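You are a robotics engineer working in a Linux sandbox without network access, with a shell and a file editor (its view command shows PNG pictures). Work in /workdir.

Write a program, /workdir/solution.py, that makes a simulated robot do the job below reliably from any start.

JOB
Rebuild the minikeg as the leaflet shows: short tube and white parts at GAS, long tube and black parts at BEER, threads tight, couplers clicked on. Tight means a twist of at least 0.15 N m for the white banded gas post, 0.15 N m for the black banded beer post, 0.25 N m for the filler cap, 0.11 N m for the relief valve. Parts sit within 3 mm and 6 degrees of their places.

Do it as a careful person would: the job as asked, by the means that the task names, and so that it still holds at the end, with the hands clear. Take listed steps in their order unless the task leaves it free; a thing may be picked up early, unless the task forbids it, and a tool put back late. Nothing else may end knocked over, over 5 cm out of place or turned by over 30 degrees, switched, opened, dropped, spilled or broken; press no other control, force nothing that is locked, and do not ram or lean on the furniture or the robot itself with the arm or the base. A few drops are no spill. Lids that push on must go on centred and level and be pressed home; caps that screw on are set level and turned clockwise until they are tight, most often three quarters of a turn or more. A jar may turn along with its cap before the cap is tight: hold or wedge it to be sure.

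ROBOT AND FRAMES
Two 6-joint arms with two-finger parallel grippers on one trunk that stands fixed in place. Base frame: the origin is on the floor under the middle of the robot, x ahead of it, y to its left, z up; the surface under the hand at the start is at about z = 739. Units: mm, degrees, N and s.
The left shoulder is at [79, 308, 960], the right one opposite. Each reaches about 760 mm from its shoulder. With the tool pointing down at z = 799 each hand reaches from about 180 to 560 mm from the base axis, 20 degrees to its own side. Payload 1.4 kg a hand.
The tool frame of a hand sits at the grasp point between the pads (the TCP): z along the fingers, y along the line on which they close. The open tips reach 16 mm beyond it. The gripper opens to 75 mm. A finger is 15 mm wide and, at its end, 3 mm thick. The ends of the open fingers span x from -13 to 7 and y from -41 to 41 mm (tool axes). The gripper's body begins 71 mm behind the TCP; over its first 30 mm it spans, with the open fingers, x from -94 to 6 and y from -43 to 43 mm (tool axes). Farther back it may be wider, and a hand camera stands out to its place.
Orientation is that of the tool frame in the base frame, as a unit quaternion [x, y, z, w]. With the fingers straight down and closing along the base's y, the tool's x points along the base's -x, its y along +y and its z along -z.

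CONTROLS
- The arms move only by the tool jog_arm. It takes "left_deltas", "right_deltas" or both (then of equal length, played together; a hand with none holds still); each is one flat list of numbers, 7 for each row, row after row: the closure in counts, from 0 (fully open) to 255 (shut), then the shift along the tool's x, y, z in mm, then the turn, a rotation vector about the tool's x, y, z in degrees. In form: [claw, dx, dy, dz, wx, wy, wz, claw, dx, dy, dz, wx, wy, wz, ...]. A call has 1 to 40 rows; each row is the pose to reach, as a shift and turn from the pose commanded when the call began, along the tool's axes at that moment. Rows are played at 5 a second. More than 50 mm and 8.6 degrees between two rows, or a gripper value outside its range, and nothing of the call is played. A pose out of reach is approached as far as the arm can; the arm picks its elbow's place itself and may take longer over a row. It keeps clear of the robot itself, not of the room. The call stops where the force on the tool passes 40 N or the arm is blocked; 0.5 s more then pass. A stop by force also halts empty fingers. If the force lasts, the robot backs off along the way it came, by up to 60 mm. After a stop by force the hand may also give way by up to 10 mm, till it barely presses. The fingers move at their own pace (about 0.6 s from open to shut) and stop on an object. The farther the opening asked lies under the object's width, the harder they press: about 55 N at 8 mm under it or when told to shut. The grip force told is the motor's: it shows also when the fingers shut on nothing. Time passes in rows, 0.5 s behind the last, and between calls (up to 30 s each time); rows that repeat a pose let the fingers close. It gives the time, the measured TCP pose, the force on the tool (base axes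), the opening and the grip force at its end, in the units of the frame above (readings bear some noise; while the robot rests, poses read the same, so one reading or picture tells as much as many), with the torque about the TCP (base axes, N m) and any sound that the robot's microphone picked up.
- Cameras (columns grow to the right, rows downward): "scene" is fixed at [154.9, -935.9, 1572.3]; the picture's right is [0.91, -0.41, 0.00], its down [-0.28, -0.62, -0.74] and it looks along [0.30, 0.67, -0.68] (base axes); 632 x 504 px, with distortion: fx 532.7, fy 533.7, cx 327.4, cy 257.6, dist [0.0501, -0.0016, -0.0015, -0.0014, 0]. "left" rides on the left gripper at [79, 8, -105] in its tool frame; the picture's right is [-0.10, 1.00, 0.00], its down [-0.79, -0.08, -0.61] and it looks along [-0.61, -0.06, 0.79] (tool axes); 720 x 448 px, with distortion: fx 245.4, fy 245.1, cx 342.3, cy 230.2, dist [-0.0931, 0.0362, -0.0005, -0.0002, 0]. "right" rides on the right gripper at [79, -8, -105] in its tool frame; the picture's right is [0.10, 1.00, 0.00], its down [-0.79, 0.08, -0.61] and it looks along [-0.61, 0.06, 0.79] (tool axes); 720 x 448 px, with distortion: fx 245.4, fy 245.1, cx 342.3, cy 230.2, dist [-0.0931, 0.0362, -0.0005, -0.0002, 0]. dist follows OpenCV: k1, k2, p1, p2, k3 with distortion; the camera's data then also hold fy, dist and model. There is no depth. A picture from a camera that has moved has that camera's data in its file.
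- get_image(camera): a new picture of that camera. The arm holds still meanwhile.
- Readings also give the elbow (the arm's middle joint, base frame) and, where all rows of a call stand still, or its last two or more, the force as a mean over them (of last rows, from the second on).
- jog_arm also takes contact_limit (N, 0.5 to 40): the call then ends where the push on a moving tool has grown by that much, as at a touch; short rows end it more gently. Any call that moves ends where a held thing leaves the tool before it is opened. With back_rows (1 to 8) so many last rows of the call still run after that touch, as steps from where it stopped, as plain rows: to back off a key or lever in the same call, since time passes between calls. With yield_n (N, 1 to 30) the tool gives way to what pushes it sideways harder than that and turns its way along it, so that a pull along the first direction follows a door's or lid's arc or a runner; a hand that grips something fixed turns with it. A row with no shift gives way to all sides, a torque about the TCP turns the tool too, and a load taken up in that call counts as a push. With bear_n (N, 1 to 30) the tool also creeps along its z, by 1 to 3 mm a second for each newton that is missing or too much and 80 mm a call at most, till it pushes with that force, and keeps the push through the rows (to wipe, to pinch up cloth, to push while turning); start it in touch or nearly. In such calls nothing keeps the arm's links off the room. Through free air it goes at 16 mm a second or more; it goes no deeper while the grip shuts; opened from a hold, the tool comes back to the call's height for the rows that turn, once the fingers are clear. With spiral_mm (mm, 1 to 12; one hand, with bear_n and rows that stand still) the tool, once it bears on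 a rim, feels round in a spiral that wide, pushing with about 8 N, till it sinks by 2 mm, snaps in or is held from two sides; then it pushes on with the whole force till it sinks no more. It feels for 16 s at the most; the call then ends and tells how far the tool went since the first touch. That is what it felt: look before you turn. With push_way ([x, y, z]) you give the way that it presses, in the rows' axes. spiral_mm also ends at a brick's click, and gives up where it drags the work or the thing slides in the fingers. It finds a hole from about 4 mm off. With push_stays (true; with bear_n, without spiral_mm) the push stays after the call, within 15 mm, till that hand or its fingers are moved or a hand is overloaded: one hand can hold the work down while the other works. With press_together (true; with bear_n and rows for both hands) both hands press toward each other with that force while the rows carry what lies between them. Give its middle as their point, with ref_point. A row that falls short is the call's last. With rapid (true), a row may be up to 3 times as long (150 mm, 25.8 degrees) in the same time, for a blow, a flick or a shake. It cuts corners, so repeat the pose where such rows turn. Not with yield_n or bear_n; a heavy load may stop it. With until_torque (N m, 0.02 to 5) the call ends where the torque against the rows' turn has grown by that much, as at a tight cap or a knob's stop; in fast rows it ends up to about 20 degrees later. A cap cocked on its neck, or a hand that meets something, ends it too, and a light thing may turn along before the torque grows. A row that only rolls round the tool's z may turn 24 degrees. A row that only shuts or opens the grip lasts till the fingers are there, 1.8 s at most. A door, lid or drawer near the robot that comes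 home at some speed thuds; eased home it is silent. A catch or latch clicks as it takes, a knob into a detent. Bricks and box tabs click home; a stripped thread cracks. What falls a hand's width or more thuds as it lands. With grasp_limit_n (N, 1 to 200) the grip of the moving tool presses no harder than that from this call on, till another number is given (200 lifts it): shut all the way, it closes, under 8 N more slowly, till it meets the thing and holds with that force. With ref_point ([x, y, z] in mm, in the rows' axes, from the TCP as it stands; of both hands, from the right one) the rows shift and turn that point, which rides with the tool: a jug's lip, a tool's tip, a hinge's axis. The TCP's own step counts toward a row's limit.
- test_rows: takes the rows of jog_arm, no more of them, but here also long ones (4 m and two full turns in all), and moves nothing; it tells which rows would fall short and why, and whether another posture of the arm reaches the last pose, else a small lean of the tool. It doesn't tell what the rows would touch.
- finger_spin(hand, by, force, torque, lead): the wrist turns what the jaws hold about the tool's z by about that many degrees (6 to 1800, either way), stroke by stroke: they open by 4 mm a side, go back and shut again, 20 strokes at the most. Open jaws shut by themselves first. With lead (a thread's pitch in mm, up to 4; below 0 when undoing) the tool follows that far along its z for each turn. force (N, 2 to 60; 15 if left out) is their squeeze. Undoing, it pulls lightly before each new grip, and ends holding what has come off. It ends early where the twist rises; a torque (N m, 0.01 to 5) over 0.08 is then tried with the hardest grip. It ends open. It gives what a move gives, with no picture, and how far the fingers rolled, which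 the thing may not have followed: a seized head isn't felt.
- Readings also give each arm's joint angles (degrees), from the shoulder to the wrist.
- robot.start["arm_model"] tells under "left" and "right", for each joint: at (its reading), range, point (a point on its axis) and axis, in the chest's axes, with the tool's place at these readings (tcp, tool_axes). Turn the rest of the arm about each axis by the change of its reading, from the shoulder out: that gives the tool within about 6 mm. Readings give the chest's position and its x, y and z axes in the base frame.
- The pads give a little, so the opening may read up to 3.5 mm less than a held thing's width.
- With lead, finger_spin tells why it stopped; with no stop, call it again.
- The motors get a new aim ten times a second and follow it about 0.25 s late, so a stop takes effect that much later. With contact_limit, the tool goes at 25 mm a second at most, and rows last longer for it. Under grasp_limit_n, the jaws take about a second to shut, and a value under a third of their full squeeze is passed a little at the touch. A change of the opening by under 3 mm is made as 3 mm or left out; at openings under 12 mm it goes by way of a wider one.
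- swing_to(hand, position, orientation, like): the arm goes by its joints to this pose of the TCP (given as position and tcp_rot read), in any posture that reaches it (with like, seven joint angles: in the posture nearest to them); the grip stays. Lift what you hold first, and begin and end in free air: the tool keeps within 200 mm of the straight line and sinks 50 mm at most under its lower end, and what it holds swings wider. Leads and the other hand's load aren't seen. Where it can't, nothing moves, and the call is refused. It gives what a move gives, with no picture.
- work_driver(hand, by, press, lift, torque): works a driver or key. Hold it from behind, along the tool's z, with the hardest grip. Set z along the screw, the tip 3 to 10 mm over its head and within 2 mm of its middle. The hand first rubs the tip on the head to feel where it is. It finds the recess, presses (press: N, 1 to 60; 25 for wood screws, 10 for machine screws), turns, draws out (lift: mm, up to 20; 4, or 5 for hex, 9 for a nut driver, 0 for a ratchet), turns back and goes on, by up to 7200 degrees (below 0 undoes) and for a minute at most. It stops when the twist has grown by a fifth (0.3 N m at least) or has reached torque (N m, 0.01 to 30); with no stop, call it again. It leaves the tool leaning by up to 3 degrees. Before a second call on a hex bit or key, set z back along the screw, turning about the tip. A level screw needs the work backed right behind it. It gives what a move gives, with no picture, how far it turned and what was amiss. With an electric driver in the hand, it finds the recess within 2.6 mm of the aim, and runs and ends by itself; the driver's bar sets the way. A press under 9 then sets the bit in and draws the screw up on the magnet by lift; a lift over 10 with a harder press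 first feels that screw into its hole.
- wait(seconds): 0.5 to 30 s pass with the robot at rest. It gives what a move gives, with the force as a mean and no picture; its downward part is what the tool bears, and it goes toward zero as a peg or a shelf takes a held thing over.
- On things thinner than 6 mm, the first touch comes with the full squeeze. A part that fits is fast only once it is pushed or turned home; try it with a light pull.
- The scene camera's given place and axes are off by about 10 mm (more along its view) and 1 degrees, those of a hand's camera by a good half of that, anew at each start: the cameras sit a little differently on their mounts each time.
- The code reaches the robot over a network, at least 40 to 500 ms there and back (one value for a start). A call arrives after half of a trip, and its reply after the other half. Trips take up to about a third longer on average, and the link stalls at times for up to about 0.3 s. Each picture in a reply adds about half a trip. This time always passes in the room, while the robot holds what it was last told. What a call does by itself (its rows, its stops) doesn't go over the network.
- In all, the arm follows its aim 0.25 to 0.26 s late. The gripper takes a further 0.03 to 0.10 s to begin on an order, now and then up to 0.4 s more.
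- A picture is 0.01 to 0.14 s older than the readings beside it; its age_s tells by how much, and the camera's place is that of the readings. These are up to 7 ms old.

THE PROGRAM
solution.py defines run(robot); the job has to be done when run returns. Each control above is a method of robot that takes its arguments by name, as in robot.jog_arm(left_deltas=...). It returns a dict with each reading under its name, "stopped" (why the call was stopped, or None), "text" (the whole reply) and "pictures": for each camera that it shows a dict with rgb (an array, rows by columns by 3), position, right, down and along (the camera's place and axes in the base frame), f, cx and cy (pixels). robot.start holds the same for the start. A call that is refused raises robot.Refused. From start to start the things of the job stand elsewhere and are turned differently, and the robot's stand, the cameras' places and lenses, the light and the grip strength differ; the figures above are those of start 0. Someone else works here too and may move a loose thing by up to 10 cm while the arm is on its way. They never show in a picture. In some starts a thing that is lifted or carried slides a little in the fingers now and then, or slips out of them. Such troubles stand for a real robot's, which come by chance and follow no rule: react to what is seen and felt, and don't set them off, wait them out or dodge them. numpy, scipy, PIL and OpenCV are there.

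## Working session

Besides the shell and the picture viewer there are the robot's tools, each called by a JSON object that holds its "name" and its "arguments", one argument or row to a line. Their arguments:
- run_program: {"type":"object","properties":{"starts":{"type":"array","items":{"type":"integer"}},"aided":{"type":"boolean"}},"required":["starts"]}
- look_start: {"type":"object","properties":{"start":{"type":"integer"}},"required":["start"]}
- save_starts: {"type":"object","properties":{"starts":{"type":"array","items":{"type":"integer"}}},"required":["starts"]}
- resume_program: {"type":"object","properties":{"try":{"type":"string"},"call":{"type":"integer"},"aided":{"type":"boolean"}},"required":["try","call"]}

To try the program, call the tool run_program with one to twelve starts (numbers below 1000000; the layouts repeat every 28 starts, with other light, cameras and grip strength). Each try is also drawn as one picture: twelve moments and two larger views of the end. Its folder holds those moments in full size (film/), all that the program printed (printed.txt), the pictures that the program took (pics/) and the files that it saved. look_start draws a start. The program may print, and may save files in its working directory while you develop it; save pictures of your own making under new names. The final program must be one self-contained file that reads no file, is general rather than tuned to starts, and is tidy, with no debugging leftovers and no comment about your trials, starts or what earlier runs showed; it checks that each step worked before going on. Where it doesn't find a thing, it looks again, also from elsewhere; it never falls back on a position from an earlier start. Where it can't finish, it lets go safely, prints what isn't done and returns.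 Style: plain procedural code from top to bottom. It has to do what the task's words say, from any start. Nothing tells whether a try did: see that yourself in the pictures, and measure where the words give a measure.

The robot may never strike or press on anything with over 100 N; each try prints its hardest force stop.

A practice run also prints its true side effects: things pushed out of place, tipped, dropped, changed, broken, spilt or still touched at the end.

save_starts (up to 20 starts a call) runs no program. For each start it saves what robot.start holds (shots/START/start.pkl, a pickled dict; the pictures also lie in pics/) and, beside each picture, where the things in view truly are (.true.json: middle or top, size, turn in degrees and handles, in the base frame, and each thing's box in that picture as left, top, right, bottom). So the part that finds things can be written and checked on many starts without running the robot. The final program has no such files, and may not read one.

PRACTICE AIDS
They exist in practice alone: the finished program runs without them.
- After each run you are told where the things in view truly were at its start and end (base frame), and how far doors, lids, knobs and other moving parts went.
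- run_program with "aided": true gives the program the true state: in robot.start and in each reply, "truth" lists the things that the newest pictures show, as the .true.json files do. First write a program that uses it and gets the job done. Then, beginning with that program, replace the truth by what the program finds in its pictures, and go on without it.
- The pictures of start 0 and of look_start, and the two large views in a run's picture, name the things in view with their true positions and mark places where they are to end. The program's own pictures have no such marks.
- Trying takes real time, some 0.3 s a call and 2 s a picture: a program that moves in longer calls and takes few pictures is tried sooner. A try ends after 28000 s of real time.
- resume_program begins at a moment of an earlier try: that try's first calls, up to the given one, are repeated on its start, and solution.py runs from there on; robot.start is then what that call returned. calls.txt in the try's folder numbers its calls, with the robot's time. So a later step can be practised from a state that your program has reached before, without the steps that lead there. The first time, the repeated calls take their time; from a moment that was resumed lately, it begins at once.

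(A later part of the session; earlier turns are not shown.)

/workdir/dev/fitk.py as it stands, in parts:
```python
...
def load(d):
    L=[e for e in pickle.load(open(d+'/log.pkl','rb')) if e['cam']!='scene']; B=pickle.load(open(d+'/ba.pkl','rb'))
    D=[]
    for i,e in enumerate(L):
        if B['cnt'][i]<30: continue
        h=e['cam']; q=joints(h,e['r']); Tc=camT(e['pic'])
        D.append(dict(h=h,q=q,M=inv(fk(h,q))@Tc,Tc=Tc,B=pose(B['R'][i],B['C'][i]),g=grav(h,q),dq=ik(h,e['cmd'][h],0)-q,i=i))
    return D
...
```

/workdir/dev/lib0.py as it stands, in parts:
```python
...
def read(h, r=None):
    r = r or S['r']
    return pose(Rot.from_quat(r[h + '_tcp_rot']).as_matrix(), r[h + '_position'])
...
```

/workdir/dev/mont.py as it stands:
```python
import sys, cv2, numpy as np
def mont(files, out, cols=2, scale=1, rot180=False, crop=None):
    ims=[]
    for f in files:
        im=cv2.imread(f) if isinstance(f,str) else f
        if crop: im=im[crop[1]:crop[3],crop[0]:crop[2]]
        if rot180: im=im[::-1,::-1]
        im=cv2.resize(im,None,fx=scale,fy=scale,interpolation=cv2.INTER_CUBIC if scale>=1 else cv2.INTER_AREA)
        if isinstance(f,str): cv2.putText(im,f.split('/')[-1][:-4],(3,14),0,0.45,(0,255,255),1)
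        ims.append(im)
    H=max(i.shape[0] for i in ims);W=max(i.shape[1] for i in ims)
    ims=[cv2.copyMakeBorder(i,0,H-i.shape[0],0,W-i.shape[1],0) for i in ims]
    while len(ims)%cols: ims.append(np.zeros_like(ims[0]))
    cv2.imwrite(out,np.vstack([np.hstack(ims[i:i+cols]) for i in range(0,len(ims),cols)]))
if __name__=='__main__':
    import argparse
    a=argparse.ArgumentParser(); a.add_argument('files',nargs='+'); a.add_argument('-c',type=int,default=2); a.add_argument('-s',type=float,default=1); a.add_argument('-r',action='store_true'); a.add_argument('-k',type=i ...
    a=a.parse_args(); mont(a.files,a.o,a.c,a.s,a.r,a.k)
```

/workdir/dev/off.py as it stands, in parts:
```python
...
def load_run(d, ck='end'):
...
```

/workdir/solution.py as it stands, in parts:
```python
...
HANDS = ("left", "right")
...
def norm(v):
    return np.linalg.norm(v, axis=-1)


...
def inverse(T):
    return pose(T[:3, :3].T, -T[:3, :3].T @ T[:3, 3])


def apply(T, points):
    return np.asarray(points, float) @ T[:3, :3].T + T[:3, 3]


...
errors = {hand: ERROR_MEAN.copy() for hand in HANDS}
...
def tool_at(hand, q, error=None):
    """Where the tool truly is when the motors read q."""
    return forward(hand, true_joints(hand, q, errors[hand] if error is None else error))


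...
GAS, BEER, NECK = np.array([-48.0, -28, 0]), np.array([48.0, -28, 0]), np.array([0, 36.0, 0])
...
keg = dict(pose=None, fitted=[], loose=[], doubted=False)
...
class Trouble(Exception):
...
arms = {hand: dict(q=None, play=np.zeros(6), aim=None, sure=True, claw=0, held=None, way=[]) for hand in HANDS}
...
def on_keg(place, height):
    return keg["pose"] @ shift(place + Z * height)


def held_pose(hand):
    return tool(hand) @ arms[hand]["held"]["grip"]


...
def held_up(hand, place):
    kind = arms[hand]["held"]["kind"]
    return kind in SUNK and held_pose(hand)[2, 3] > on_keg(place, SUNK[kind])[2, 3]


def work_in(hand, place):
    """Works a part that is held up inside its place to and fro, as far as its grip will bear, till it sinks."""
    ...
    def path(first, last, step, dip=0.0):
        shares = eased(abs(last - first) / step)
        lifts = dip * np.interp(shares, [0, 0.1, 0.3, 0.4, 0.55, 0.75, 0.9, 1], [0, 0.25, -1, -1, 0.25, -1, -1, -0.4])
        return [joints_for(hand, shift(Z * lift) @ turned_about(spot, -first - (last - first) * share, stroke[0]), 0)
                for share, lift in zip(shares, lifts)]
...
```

```bash
cd /workdir && cat > tmp/w.py <<'E'
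exec(open('/workdir/dev/off.py').read())
def where(*a): pass
for run,n,place in (('068_start318',1133,NECK),('055_start224',213,BEER)):
    L=load_run(run); v=[x for x in L['views'] if x['n']==n][0]
    keg.update(v['keg']); errors.update(v['errors'])
    h=[h for h in HANDS if v['held'][h]][0]; arms[h].update(held=v['held'][h],q=v['q'][h],play=np.zeros(6))
    def follow(hand,path,free=True): print(len(path),[apply(inverse(on_keg(place,0)),(tool_at(hand,q)@arms[hand]['held']['grip'])[:3,3]).round(1) for q in (path[2],path[7],path[-1])])
    print(apply(inverse(on_keg(place,0)),held_pose(h)[:3,3]),held_up(h,place)); work_in(h,place)
E
python3 tmp/w.py; python3 dev/final.py; cp solution.py tmp/final_v3.py; diff tmp/final_v2.py solution.py
```

```text
[ 0.13 -0.35 32.62] True
11 [array([-2.6,  7.3, 29.5]), array([ 2.6, -7.3, 29.5]), array([-0. , -0. , 29.5])]
11 [array([-7.3, -2.6, 29.5]), array([ 7.3,  2.6, 29.5]), array([-0. , -0. , 29.5])]
11 [array([-7. ,  3.3, 29.5]), array([ 7. , -3.3, 29.5]), array([-0. , -0. , 29.5])]
11 [array([-3.3, -7. , 29.5]), array([ 3.3,  7. , 29.5]), array([-0. , -0. , 29.5])]
11 [array([ 2.6, -7.3, 29.5]), array([-2.6,  7.3, 29.5]), array([-0. , -0. , 29.5])]
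11 [array([ 7.3,  2.6, 29.5]), array([-7.3, -2.6, 29.5]), array([-0. , -0. , 29.5])]
[-0.63 -0.03 10.78] True
11 [array([4.3, 0.2, 7.5]), array([-4.3, -0.2,  7.5]), array([ 0. , -0. ,  7.5])]
11 [array([-0.2,  4.3,  7.5]), array([ 0.2, -4.3,  7.5]), array([ 0. , -0. ,  7.5])]
11 [array([2.9, 3.2, 7.5]), array([-2.9, -3.2,  7.5]), array([ 0. , -0. ,  7.5])]
11 [array([-3.2,  2.9,  7.5]), array([ 3.2, -2.9,  7.5]), array([ 0. , -0. ,  7.5])]
11 [array([-4.3, -0.2,  7.5]), array([4.3, 0.2, 7.5]), array([ 0. , -0. ,  7.5])]
11 [array([ 0.2, -4.3,  7.5]), array([-0.2,  4.3,  7.5]), array([ 0. , -0. ,  7.5])]
unused top: set()
unused in note_fingers {'eye'}
unused in edge_ways {'shown'}
unused in find_furniture {'shown'}
unused in run {'attempt'}
2475 lines; longest 148
1911c1911
<     """The best stroke, bred from random ones, that draws the part out of a narrow place with the shut fingertips hooked over its top."""
---
>     """The best stroke, bred from random ones, that draws the part out of a narrow or far place with the shut fingertips hooked over it."""
1913a1914
>     homeward = unit(np.r_[np.clip(part[:2, 3], (400, -300), (400, 300)) - part[:2, 3], 0])
1928c1929
<         worth = space + 1.5 * past + 3 * way[0] - 5 * abs(aside) - norm(style[3:6]) / 20
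---
>         worth = space + 1.5 * past + 3 * way @ homeward - 5 * abs(aside) - norm(style[3:6]) / 20
1976c1977,1979
<     if distance_to(PLATFORM, obstacles[name][0][None, :3, 3])[0] < 70:
---
>     spot = obstacles[name][0][:3, 3]
>     narrow, far = min(distance_to(PLATFORM, spot[None])[0], from_edge(spot)) < 70, all(norm(spot - ARM_BASE[hand]) > 680 for hand in HANDS)
>     if (narrow or far) and spot[2] < bench_z() + 23:
1983a1987,1990
> # These light parts may jump out of their places if they are let go above this height.
> SUNK = {"poppet": 10.7, "valve": 31.6}
> 
> 
2101a2109,2113
> def sway(hand, T, offsets):
>     path = [joints_for(hand, shift(offset) @ T, 0) for offset in offsets]
>     follow(hand, [q for q in path if q is not None] or [arms[hand]["q"]], free=False)
> 
> 
2104,2106c2116,2132
<     T = holding_at(hand, on_keg(place, height))
<     path = [joints_for(hand, shift(rz(1440 * share) @ X * 3 * np.sin(np.pi * share ** 3) ** 0.5) @ T, 0) for share in np.linspace(0, 0.999, 48)]
<     follow(hand, [q for q in path if q is not None] or [arms[hand]["q"]], free=False)
---
>     spiral = [rz(1440 * share) @ X * 3 * np.sin(np.pi * share ** 3) ** 0.5 for share in np.linspace(0, 0.999, 48)]
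>     sway(hand, holding_at(hand, on_keg(place, height)), spiral)
> 
> 
> def held_up(hand, place):
>     kind = arms[hand]["held"]["kind"]
>     return kind in SUNK and held_pose(hand)[2, 3] > on_keg(place, SUNK[kind])[2, 3]
> 
> 
> def work_in(hand, place):
>     """Works a part that is held up inside its place to and fro, as far as its grip will bear, till it sinks."""
>     kind = arms[hand]["held"]["kind"]
>     goal = on_keg(place, HEIGHTS[kind]["led"])
>     T, inward = holding_at(hand, goal), heading((goal - held_pose(hand))[:3, 3])
>     for turn in (0, 90, 45, 135, 180, 270):
>         if held_up(hand, place):
>             sway(hand, T, np.outer(np.sin(np.linspace(0, 2 * np.pi, 11)), rz(inward + turn) @ X * GRIPS[kind][3] / 5.5))
2128a2155,2157
>             if inside and held_up(hand, place):
>                 work_in(hand, place)
>                 inside = entered(hand, place) and (attempt > 1 or not held_up(hand, place))
```

{"name": "run_program", "arguments": {
  "starts": [410,411,412,413,414,415,416,417,418,419]
}}

```text
start 410: the program ran to its end; ended at 1472 s after 731 calls; force stops 0; side effects: none; picture: runs/082_start410/film.png
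truly, at the start (base frame, mm): minikeg middle [380.0, -159.0, 824.0], turned 56.0 degrees; short gas tube middle [495.0, -11.0, 774.0], turned 94.0 degrees; poppet valve middle [528.0, 205.0, 762.0], turned -162.0 degrees; long beer tube middle [682.0, 85.0, 819.0], turned -74.0 degrees; poppet valve middle [544.0, -183.0, 762.0], turned -29.0 degrees; sealing ring middle [578.0, -332.0, 752.0], turned 122.0 degrees; white banded gas post middle [623.0, -147.0, 761.0], turned 140.0 degrees; gas coupler middle [472.0, -317.0, 762.0], turned -179.0 degrees; black banded beer post middle [295.0, 70.0, 761.0], turned 49.0 degrees; beer coupler middle [472.0, -426.0, 762.0], turned -123.0 degrees; filler cap middle [382.0, -413.0, 762.0], turned 9.0 degrees; relief valve middle [342.0, 6.0, 759.0], turned 2.0 degrees; parts block middle [454.0, 93.0, 757.0], turned -92.0 degrees
truly, at the end (base frame, mm): minikeg middle [379.0, -157.0, 824.0], turned 55.0 degrees; sealing ring middle [350.0, -137.0, 882.0], turned -170.0 degrees; white banded gas post middle [374.0, -213.0, 900.0], turned -94.0 degrees; gas coupler middle [374.0, -213.0, 933.0], turned -99.0 degrees; black banded beer post middle [430.0, -134.0, 899.0], turned 110.0 degrees; beer coupler middle [430.0, -134.0, 933.0], turned 135.0 degrees; filler cap middle [350.0, -137.0, 900.0], turned -19.0 degrees; relief valve middle [350.0, -137.0, 922.0], turned 142.0 degrees
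Setback: the part doesn't lie as it seemed to
The keg is rebuilt.

start 411: the program ran to its end; ended at 1660 s after 709 calls; force stops 0; side effects: none; picture: runs/082_start411/film.png
truly, at the start (base frame, mm): minikeg middle [391.0, 47.0, 824.0], turned 20.0 degrees; short gas tube middle [549.0, 281.0, 774.0], turned 129.0 degrees; poppet valve middle [343.0, 352.0, 761.0], turned -144.0 degrees; long beer tube middle [667.0, 326.0, 819.0], turned -117.0 degrees; poppet valve middle [429.0, 405.0, 761.0], turned 174.0 degrees; sealing ring middle [547.0, -136.0, 752.0], turned 32.0 degrees; white banded gas post middle [552.0, 69.0, 761.0], turned 146.0 degrees; gas coupler middle [584.0, -225.0, 762.0], turned -142.0 degrees; black banded beer post middle [597.0, 131.0, 761.0], turned 0.0 degrees; beer coupler middle [487.0, -312.0, 762.0], turned 83.0 degrees; filler cap middle [407.0, -123.0, 762.0], turned 6.0 degrees; relief valve middle [598.0, -7.0, 758.0], turned 10.0 degrees; parts block middle [484.0, 266.0, 757.0], turned -90.0 degrees
truly, at the end (base frame, mm): minikeg middle [391.0, 47.0, 824.0], turned 19.0 degrees; sealing ring middle [380.0, 82.0, 882.0], turned 73.0 degrees; white banded gas post middle [355.0, 5.0, 899.0], turned -176.0 degrees; gas coupler middle [355.0, 5.0, 933.0], turned -66.0 degrees; black banded beer post middle [446.0, 37.0, 899.0], turned -104.0 degrees; beer coupler middle [446.0, 37.0, 933.0], turned -70.0 degrees; filler cap middle [380.0, 82.0, 900.0], turned -27.0 degrees; relief valve middle [380.0, 82.0, 921.0], turned 61.0 degrees; parts block middle [484.0, 266.0, 757.0], turned -90.0 degrees
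The keg is rebuilt.

start 412: the program ran to its end; ended at 1332 s after 669 calls; force stops 0; side effects: none; picture: runs/082_start412/film.png
truly, at the start (base frame, mm): minikeg middle [329.0, -132.0, 823.0], turned -93.0 degrees; short gas tube middle [549.0, -3.0, 773.0], turned -18.0 degrees; poppet valve middle [541.0, 40.0, 760.0], turned -147.0 degrees; long beer tube middle [472.0, 200.0, 818.0], turned -113.0 degrees; poppet valve middle [361.0, 293.0, 760.0], turned -39.0 degrees; sealing ring middle [535.0, -88.0, 751.0], turned -38.0 degrees; white banded gas post middle [285.0, 168.0, 759.0], turned 145.0 degrees; gas coupler middle [499.0, -212.0, 760.0], turned -108.0 degrees; black banded beer post middle [291.0, 99.0, 759.0], turned -131.0 degrees; beer coupler middle [324.0, -307.0, 760.0], turned 97.0 degrees; filler cap middle [248.0, -306.0, 761.0], turned 100.0 degrees; relief valve middle [375.0, 29.0, 757.0], turned 44.0 degrees; parts block middle [364.0, 181.0, 756.0], turned -94.0 degrees; tube rack middle [460.0, 171.0, 765.0], turned -113.0 degrees; leaflet middle [673.0, -408.0, 879.0], turned -90.0 degrees
truly, at the end (base frame, mm): minikeg middle [330.0, -134.0, 823.0], turned -93.0 degrees; sealing ring middle [366.0, -136.0, 881.0], turned -13.0 degrees; white banded gas post middle [305.0, -84.0, 898.0], turned 45.0 degrees; gas coupler middle [305.0, -84.0, 931.0], turned 156.0 degrees; black banded beer post middle [299.0, -180.0, 898.0], turned 22.0 degrees; beer coupler middle [299.0, -180.0, 931.0], turned -83.0 degrees; filler cap middle [366.0, -136.0, 899.0], turned 102.0 degrees; relief valve middle [366.0, -136.0, 920.0], turned -172.0 degrees; parts block middle [364.0, 181.0, 756.0], turned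 -94.0 degrees; tube rack middle [460.0, 171.0, 765.0], turned -113.0 degrees
The keg is rebuilt.

start 413: the program ran to its end; ended at 1545 s after 811 calls; force stops 0; side effects: none; picture: runs/082_start413/film.png
truly, at the start (base frame, mm): minikeg middle [476.0, -34.0, 825.0], turned 8.0 degrees; short gas tube middle [611.0, 97.0, 775.0], turned -103.0 degrees; poppet valve middle [398.0, 231.0, 762.0], turned -81.0 degrees; long beer tube middle [510.0, 239.0, 820.0], turned -81.0 degrees; poppet valve middle [307.0, 218.0, 762.0], turned -114.0 degrees; sealing ring middle [248.0, -252.0, 753.0], turned -141.0 degrees; white banded gas post middle [315.0, -13.0, 761.0], turned 57.0 degrees; gas coupler middle [469.0, -280.0, 762.0], turned 10.0 degrees; black banded beer post middle [293.0, -141.0, 761.0], turned 17.0 degrees; beer coupler middle [528.0, -210.0, 762.0], turned -63.0 degrees; filler cap middle [312.0, -355.0, 763.0], turned -9.0 degrees; relief valve middle [265.0, 278.0, 759.0], turned -71.0 degrees; parts block middle [432.0, 192.0, 758.0], turned -93.0 degrees; tube rack middle [515.0, 207.0, 767.0], turned -81.0 degrees
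truly, at the end (base frame, mm): minikeg middle [475.0, -34.0, 825.0], turned 7.0 degrees; sealing ring middle [471.0, 2.0, 883.0], turned -111.0 degrees; white banded gas post middle [431.0, -67.0, 900.0], turned -163.0 degrees; gas coupler middle [431.0, -67.0, 933.0], turned -73.0 degrees; black banded beer post middle [526.0, -56.0, 900.0], turned -101.0 degrees; beer coupler middle [526.0, -56.0, 933.0], turned -90.0 degrees; filler cap middle [471.0, 2.0, 901.0], turned 83.0 degrees; relief valve middle [471.0, 2.0, 922.0], turned -5.0 degrees; parts block middle [433.0, 192.0, 758.0], turned -93.0 degrees; tube rack middle [515.0, 207.0, 767.0], turned -81.0 degrees
The keg is rebuilt.

start 414: the program ran to its end; ended at 1743 s after 827 calls; force stops 0; side effects: none; picture: runs/082_start414/film.png
truly, at the start (base frame, mm): minikeg middle [400.0, 15.0, 822.0], turned -158.0 degrees; short gas tube middle [357.0, 199.0, 772.0], turned 51.0 degrees; long beer tube middle [520.0, 335.0, 817.0], turned -86.0 degrees; poppet valve middle [448.0, 341.0, 760.0], turned -56.0 degrees; sealing ring middle [623.0, -376.0, 750.0], turned -74.0 degrees; white banded gas post middle [659.0, 112.0, 759.0], turned -161.0 degrees; gas coupler middle [490.0, -137.0, 760.0], turned -152.0 degrees; black banded beer post middle [612.0, 65.0, 759.0], turned -80.0 degrees; beer coupler middle [449.0, -310.0, 760.0], turned -126.0 degrees; filler cap middle [391.0, -225.0, 760.0], turned -155.0 degrees; relief valve middle [568.0, 407.0, 757.0], turned -99.0 degrees; parts block middle [415.0, 259.0, 755.0], turned -84.0 degrees; tube rack middle [522.0, 303.0, 764.0], turned -86.0 degrees
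truly, at the end (base frame, mm): minikeg middle [400.0, 15.0, 822.0], turned -160.0 degrees; sealing ring middle [413.0, -19.0, 880.0], turned -24.0 degrees; white banded gas post middle [436.0, 57.0, 897.0], turned 58.0 degrees; gas coupler middle [436.0, 57.0, 931.0], turned 158.0 degrees; black banded beer post middle [345.0, 25.0, 897.0], turned -74.0 degrees; beer coupler middle [345.0, 25.0, 931.0], turned 166.0 degrees; filler cap middle [412.0, -19.0, 898.0], turned -130.0 degrees; relief valve middle [412.0, -19.0, 919.0], turned -25.0 degrees; parts block middle [415.0, 259.0, 755.0], turned -84.0 degrees; tube rack middle [522.0, 304.0, 764.0], turned -86.0 degrees
Setback: the beer post isn't where it was
The keg is rebuilt.

start 415: the program ran to its end; ended at 1850 s after 960 calls; force stops 0; side effects: none; picture: runs/082_start415/film.png
truly, at the start (base frame, mm): minikeg middle [486.0, -141.0, 808.0], turned 6.0 degrees; short gas tube middle [537.0, 16.0, 758.0], turned 4.0 degrees; poppet valve middle [322.0, 33.0, 745.0], turned -23.0 degrees; long beer tube middle [642.0, 149.0, 803.0], turned -114.0 degrees; poppet valve middle [310.0, 153.0, 745.0], turned 175.0 degrees; sealing ring middle [404.0, -329.0, 736.0], turned -2.0 degrees; white banded gas post middle [661.0, -119.0, 745.0], turned 59.0 degrees; gas coupler middle [623.0, -291.0, 746.0], turned -57.0 degrees; black banded beer post middle [302.0, -123.0, 745.0], turned 140.0 degrees; beer coupler middle [476.0, -406.0, 746.0], turned 130.0 degrees; filler cap middle [322.0, -495.0, 746.0], turned 90.0 degrees; relief valve middle [548.0, -291.0, 742.0], turned 40.0 degrees; parts block middle [483.0, 79.0, 741.0], turned -93.0 degrees; tube rack middle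 [629.0, 120.0, 750.0], turned -114.0 degrees
truly, at the end (base frame, mm): minikeg middle [487.0, -138.0, 808.0], turned 3.0 degrees; sealing ring middle [485.0, -102.0, 866.0], turned 116.0 degrees; white banded gas post middle [441.0, -169.0, 883.0], turned 156.0 degrees; gas coupler middle [441.0, -169.0, 917.0], turned -135.0 degrees; black banded beer post middle [537.0, -163.0, 883.0], turned -83.0 degrees; beer coupler middle [537.0, -163.0, 917.0], turned -98.0 degrees; filler cap middle [485.0, -102.0, 884.0], turned 172.0 degrees; relief valve middle [485.0, -102.0, 905.0], turned 31.0 degrees
Setback: the beer post isn't where it was
Setback: the fingers don't get to the beer post
The keg is rebuilt.

start 416: the program ran to its end; ended at 1562 s after 786 calls; force stops 0; side effects: none; picture: runs/082_start416/film.png
truly, at the start (base frame, mm): minikeg middle [380.0, 20.0, 810.0], turned 49.0 degrees; short gas tube middle [292.0, 205.0, 760.0], turned -67.0 degrees; poppet valve middle [526.0, 46.0, 747.0], turned 27.0 degrees; long beer tube middle [510.0, 283.0, 805.0], turned -119.0 degrees; poppet valve middle [389.0, 338.0, 747.0], turned 46.0 degrees; sealing ring middle [426.0, -279.0, 738.0], turned 116.0 degrees; white banded gas post middle [471.0, 432.0, 746.0], turned 95.0 degrees; gas coupler middle [473.0, -140.0, 747.0], turned 39.0 degrees; black banded beer post middle [627.0, 28.0, 746.0], turned -73.0 degrees; beer coupler middle [530.0, -282.0, 747.0], turned -17.0 degrees; filler cap middle [294.0, -212.0, 748.0], turned -98.0 degrees; relief valve middle [225.0, 312.0, 744.0], turned 62.0 degrees; parts block middle [392.0, 236.0, 743.0], turned -86.0 degrees; tube rack middle [494.0, 255.0, 752.0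], turned -119.0 degrees
truly, at the end (base frame, mm): minikeg middle [379.0, 22.0, 810.0], turned 46.0 degrees; sealing ring middle [354.0, 46.0, 868.0], turned -126.0 degrees; white banded gas post middle [366.0, -32.0, 885.0], turned -163.0 degrees; gas coupler middle [366.0, -32.0, 918.0], turned -96.0 degrees; black banded beer post middle [433.0, 37.0, 885.0], turned -12.0 degrees; beer coupler middle [433.0, 37.0, 918.0], turned -77.0 degrees; filler cap middle [353.0, 47.0, 886.0], turned 150.0 degrees; relief valve middle [353.0, 47.0, 907.0], turned -21.0 degrees; parts block middle [392.0, 236.0, 743.0], turned -86.0 degrees; tube rack middle [494.0, 255.0, 752.0], turned -119.0 degrees
Setback: the beer post isn't where it was
The keg is rebuilt.

start 417: the program ran to its end; ended at 1577 s after 799 calls; force stops 0; side effects: none; picture: runs/082_start417/film.png
truly, at the start (base frame, mm): minikeg middle [411.0, -130.0, 815.0], turned 46.0 degrees; short gas tube middle [517.0, 27.0, 765.0], turned 130.0 degrees; poppet valve middle [354.0, 33.0, 752.0], turned -44.0 degrees; long beer tube middle [529.0, 188.0, 810.0], turned -90.0 degrees; poppet valve middle [605.0, -10.0, 752.0], turned 151.0 degrees; sealing ring middle [510.0, -412.0, 743.0], turned 180.0 degrees; white banded gas post middle [228.0, 45.0, 752.0], turned -96.0 degrees; gas coupler middle [472.0, -337.0, 753.0], turned -26.0 degrees; black banded beer post middle [263.0, 248.0, 752.0], turned -82.0 degrees; beer coupler middle [538.0, -560.0, 753.0], turned 177.0 degrees; filler cap middle [416.0, -460.0, 753.0], turned 103.0 degrees; relief valve middle [249.0, -29.0, 749.0], turned -132.0 degrees; parts block middle [400.0, 131.0, 748.0], turned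 -90.0 degrees; tube rack middle [530.0, 156.0, 757.0], turned -90.0 degrees
truly, at the end (base frame, mm): minikeg middle [411.0, -130.0, 815.0], turned 46.0 degrees; sealing ring middle [385.0, -105.0, 873.0], turned -140.0 degrees; white banded gas post middle [397.0, -184.0, 890.0], turned -70.0 degrees; gas coupler middle [397.0, -184.0, 924.0], turned -73.0 degrees; black banded beer post middle [464.0, -115.0, 890.0], turned 70.0 degrees; beer coupler middle [464.0, -115.0, 924.0], turned -87.0 degrees; filler cap middle [385.0, -105.0, 891.0], turned -134.0 degrees; relief valve middle [385.0, -105.0, 912.0], turned -113.0 degrees; parts block middle [400.0, 131.0, 748.0], turned -90.0 degrees
Setback: the fingers missed the valve
The keg is rebuilt.

start 418: the program ran to its end; ended at 1594 s after 700 calls; force stops 0; side effects: none; picture: runs/082_start418/film.png
truly, at the start (base frame, mm): minikeg middle [395.0, -100.0, 820.0], turned -85.0 degrees; short gas tube middle [513.0, 285.0, 770.0], turned 48.0 degrees; poppet valve middle [517.0, 54.0, 758.0], turned 68.0 degrees; long beer tube middle [558.0, 225.0, 815.0], turned -89.0 degrees; poppet valve middle [500.0, 174.0, 758.0], turned 30.0 degrees; sealing ring middle [653.0, -56.0, 748.0], turned 103.0 degrees; white banded gas post middle [606.0, 75.0, 757.0], turned 90.0 degrees; gas coupler middle [453.0, -297.0, 758.0], turned 147.0 degrees; black banded beer post middle [338.0, 73.0, 757.0], turned 24.0 degrees; beer coupler middle [567.0, -436.0, 758.0], turned -10.0 degrees; filler cap middle [555.0, -94.0, 758.0], turned 48.0 degrees; relief valve middle [310.0, 233.0, 754.0], turned -34.0 degrees; parts block middle [459.0, 189.0, 753.0], turned -93.0 degrees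; tube rack middle [559.0, 193.0, 762.0], turned -89.0 degrees
truly, at the end (base frame, mm): minikeg middle [394.0, -99.0, 820.0], turned -85.0 degrees; sealing ring middle [430.0, -96.0, 878.0], turned 85.0 degrees; white banded gas post middle [362.0, -54.0, 895.0], turned 79.0 degrees; gas coupler middle [362.0, -54.0, 929.0], turned 155.0 degrees; black banded beer post middle [370.0, -150.0, 895.0], turned -153.0 degrees; beer coupler middle [370.0, -150.0, 929.0], turned -78.0 degrees; filler cap middle [430.0, -96.0, 896.0], turned -10.0 degrees; relief valve middle [430.0, -96.0, 917.0], turned -176.0 degrees; parts block middle [459.0, 189.0, 753.0], turned -93.0 degrees
The keg is rebuilt.

start 419: the program ran to its end; ended at 1693 s after 857 calls; force stops 0; side effects: none; picture: runs/082_start419/film.png
truly, at the start (base frame, mm): minikeg middle [449.0, -28.0, 816.0], turned -92.0 degrees; short gas tube middle [503.0, 109.0, 766.0], turned -36.0 degrees; poppet valve middle [383.0, 107.0, 754.0], turned -75.0 degrees; long beer tube middle [597.0, 315.0, 811.0], turned -103.0 degrees; poppet valve middle [626.0, 133.0, 754.0], turned 67.0 degrees; sealing ring middle [359.0, -167.0, 744.0], turned 176.0 degrees; white banded gas post middle [285.0, -5.0, 753.0], turned -59.0 degrees; gas coupler middle [609.0, -208.0, 754.0], turned -31.0 degrees; black banded beer post middle [673.0, 211.0, 753.0], turned -9.0 degrees; beer coupler middle [462.0, -251.0, 754.0], turned -128.0 degrees; filler cap middle [577.0, -393.0, 754.0], turned 169.0 degrees; relief valve middle [368.0, 175.0, 751.0], turned 172.0 degrees; parts block middle [493.0, 212.0, 749.0], turned -96.0 degrees; tube rack middle [590.0, 283.0, 758.0], turned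 -103.0 degrees
truly, at the end (base frame, mm): minikeg middle [450.0, -27.0, 816.0], turned -92.0 degrees; sealing ring middle [485.0, -30.0, 874.0], turned 143.0 degrees; white banded gas post middle [423.0, 22.0, 891.0], turned 120.0 degrees; gas coupler middle [423.0, 22.0, 925.0], turned 142.0 degrees; black banded beer post middle [420.0, -74.0, 891.0], turned -174.0 degrees; beer coupler middle [420.0, -74.0, 925.0], turned 146.0 degrees; filler cap middle [486.0, -29.0, 892.0], turned -162.0 degrees; relief valve middle [486.0, -29.0, 914.0], turned -14.0 degrees; parts block middle [493.0, 212.0, 749.0], turned -96.0 degrees
Setback: the beer post isn't where it was
The keg is rebuilt.
```

```bash
cd /workdir && cat > tmp/chk.py <<'E'
import json,glob,os,cv2,numpy as np
END={410:((379,-157,824),55,(374,-213,900),(374,-213,933),(430,-134,899),(430,-134,933),(350,-137,882),(350,-137,900),(350,-137,922)),
411:((391,47,824),19,(355,5,899),(355,5,933),(446,37,899),(446,37,933),(380,82,882),(380,82,900),(380,82,921)),
412:((330,-134,823),-93,(305,-84,898),(305,-84,931),(299,-180,898),(299,-180,931),(366,-136,881),(366,-136,899),(366,-136,920)),
413:((475,-34,825),7,(431,-67,900),(431,-67,933),(526,-56,900),(526,-56,933),(471,2,883),(471,2,901),(471,2,922)),
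414:((400,15,822),-160,(436,57,897),(436,57,931),(345,25,897),(345,25,931),(413,-19,880),(412,-19,898),(412,-19,919)),
415:((487,-138,808),3,(441,-169,883),(441,-169,917),(537,-163,883),(537,-163,917),(485,-102,866),(485,-102,884),(485,-102,905)),
416:((379,22,810),46,(366,-32,885),(366,-32,918),(433,37,885),(433,37,918),(354,46,868),(353,47,886),(353,47,907)),
417:((411,-130,815),46,(397,-184,890),(397,-184,924),(464,-115,890),(464,-115,924),(385,-105,873),(385,-105,891),(385,-105,912)),
418:((394,-99,820),-85,(362,-54,895),(362,-54,929),(370,-150,895),(370,-150,929),(430,-96,878),(430,-96,896),(430,-96,917)),
419:((450,-27,816),-92,(423,22,891),(423,22,925),(420,-74,891),(420,-74,925),(485,-30,874),(486,-29,892),(486,-29,914))}
WANT=np.array([(-48,-28,75),(-48,-28,108.7),(48,-28,75),(48,-28,108.7),(0,36,58),(0,36,76),(0,36,97.3)])
rows=[]; px=180
for s,(k,yaw,*ps) in END.items():
    c,n=np.cos(np.radians(yaw)),np.sin(np.radians(yaw)); R=np.array([[c,-n,0],[n,c,0],[0,0,1]])
    print(s,'worst miss %.1f mm'%np.linalg.norm((np.array(ps)-k)@R-WANT,axis=1).max())
    fs={int(os.path.basename(f).split('_')[0]):f for f in glob.glob('runs/082_start%d/pics/*.png'%s)}
    groups=[[]]
    for i in sorted(fs):
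        if i<10: continue
        if 'left' in fs[i] and 'right' in fs.get(i+1,''): groups[-1].append(i)
        elif not ('right' in fs[i] and 'left' in fs.get(i-1,'')) and groups[-1]: groups.append([])
    groups=[g for g in groups if 3<len(g)!=7]
    for g in groups[:4]:
        cams=[(json.load(open(fs[j][:-4]+'.json')),j) for j in (g[-1],g[-1]+1)]
        K=np.array(k)+[0,0,72]+R@[0,-22,0]
        def uv(c):
            d=K-c['position']; z=d@c['along']; return c['cx']+c['f']*(d@c['right'])/z,c['cy']+c['f']*(d@c['down'])/z,z
        cam,j=min(cams,key=lambda e:uv(e[0])[1] if uv(e[0])[1]>40 else 999)
        u,v,z=uv(cam); sc=px/2/(cam['f']*75/z)
        im=cv2.warpAffine(cv2.imread(fs[j]),np.array([[-sc,0,px/2+sc*u],[0,-sc,px/2+sc*v]]),(px,px),flags=cv2.INTER_CUBIC)
        cv2.putText(im,'%d:%d'%(s,j),(2,12),0,.45,(0,255,255),1); rows.append(im)
cv2.imwrite('tmp/a.png',np.vstack([np.hstack(rows[i:i+8]) for i in range(0,len(rows),8)]))
ims=[cv2.resize(cv2.imread('runs/082_start%d/film.png'%s)[400:600,960:1280][:,35:285],None,fx=1.2,fy=1.2,interpolation=cv2.INTER_CUBIC) for s in END]
cv2.imwrite('tmp/b.png',np.vstack([np.hstack(ims[:5]),np.hstack(ims[5:])]))
E
python3 tmp/chk.py; cmp solution.py runs/082_start410/solution.py && echo same; grep -nE "open\(|pickle|truth|note\(|import " solution.py
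```

```text
410 worst miss 1.2 mm
411 worst miss 1.2 mm
412 worst miss 1.0 mm
413 worst miss 1.0 mm
414 worst miss 0.9 mm
415 worst miss 0.8 mm
416 worst miss 1.3 mm
417 worst miss 0.9 mm
418 worst miss 0.9 mm
419 worst miss 2.0 mm
same
8:import functools
9:import itertools
11:import cv2
12:import numpy as np
13:from scipy.spatial import ConvexHull
14:from scipy.spatial.transform import Rotation
```

View /workdir/tmp/a.png

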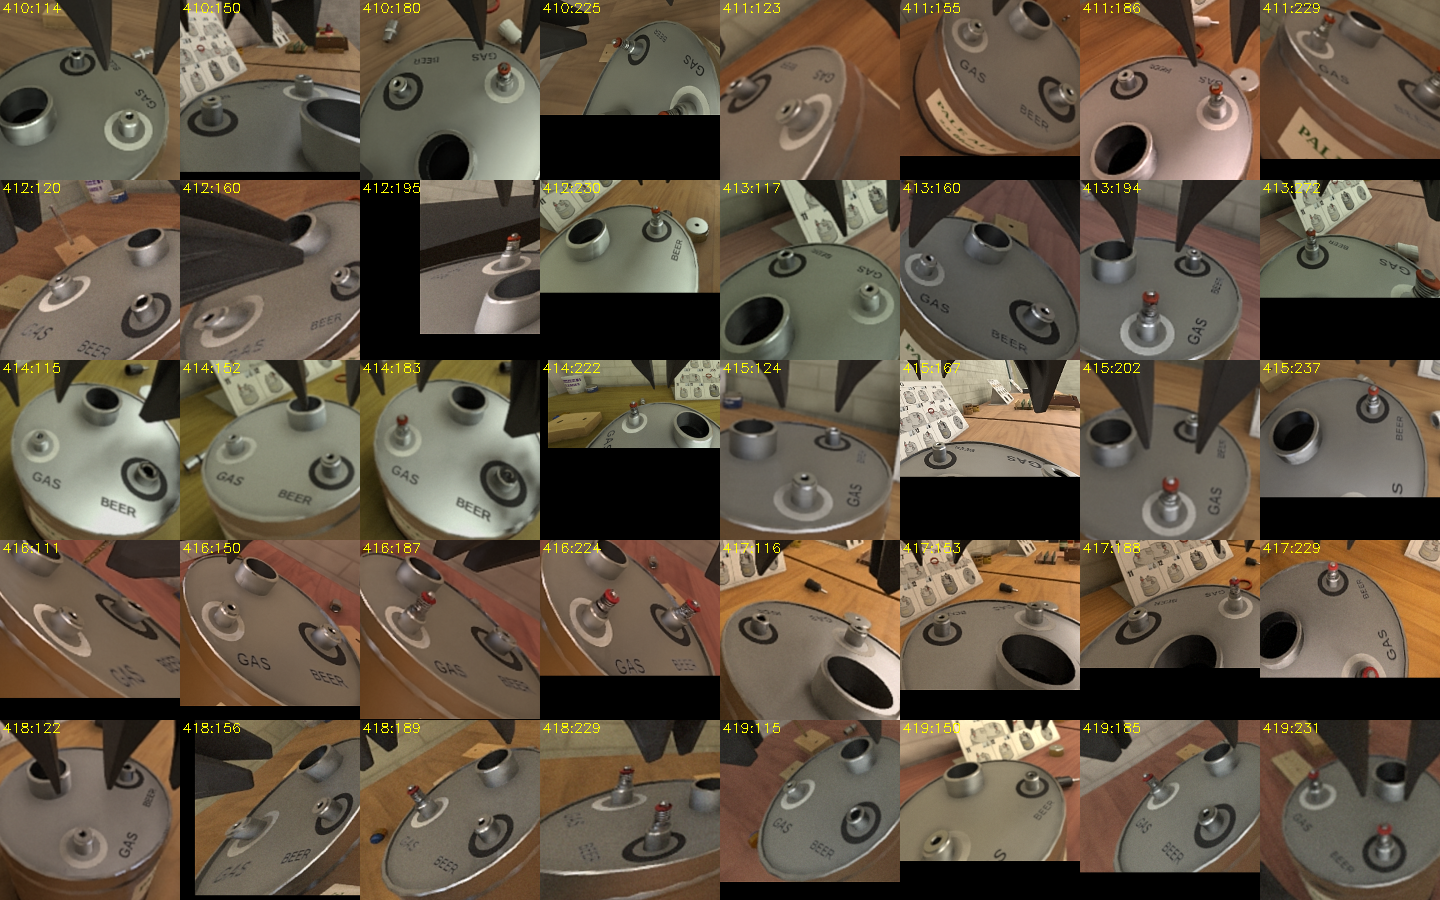

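View /workdir/tmp/b.png

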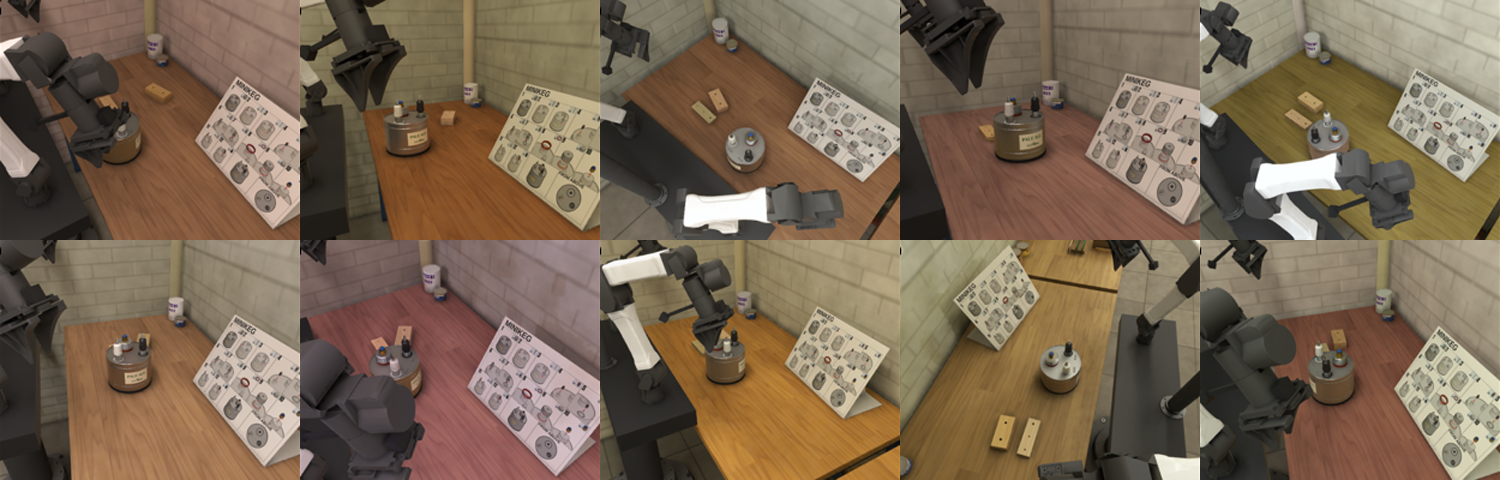

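```bash
cd /workdir && for s in 410 419; do cmp solution.py runs/082_start$s/solution.py && echo "same as try $s"; done; python3 -m py_compile solution.py && echo compiles; grep -n "print(" solution.py
```

```text
same as try 410
same as try 419
compiles
2444:            print("Setback:", trouble)
2469:        print("Giving up:", trouble)
2473:        print("The hands aren't parked:", trouble)
2474:    print("Not done: " + ", ".join(remaining) if remaining else "The keg is rebuilt.")
```

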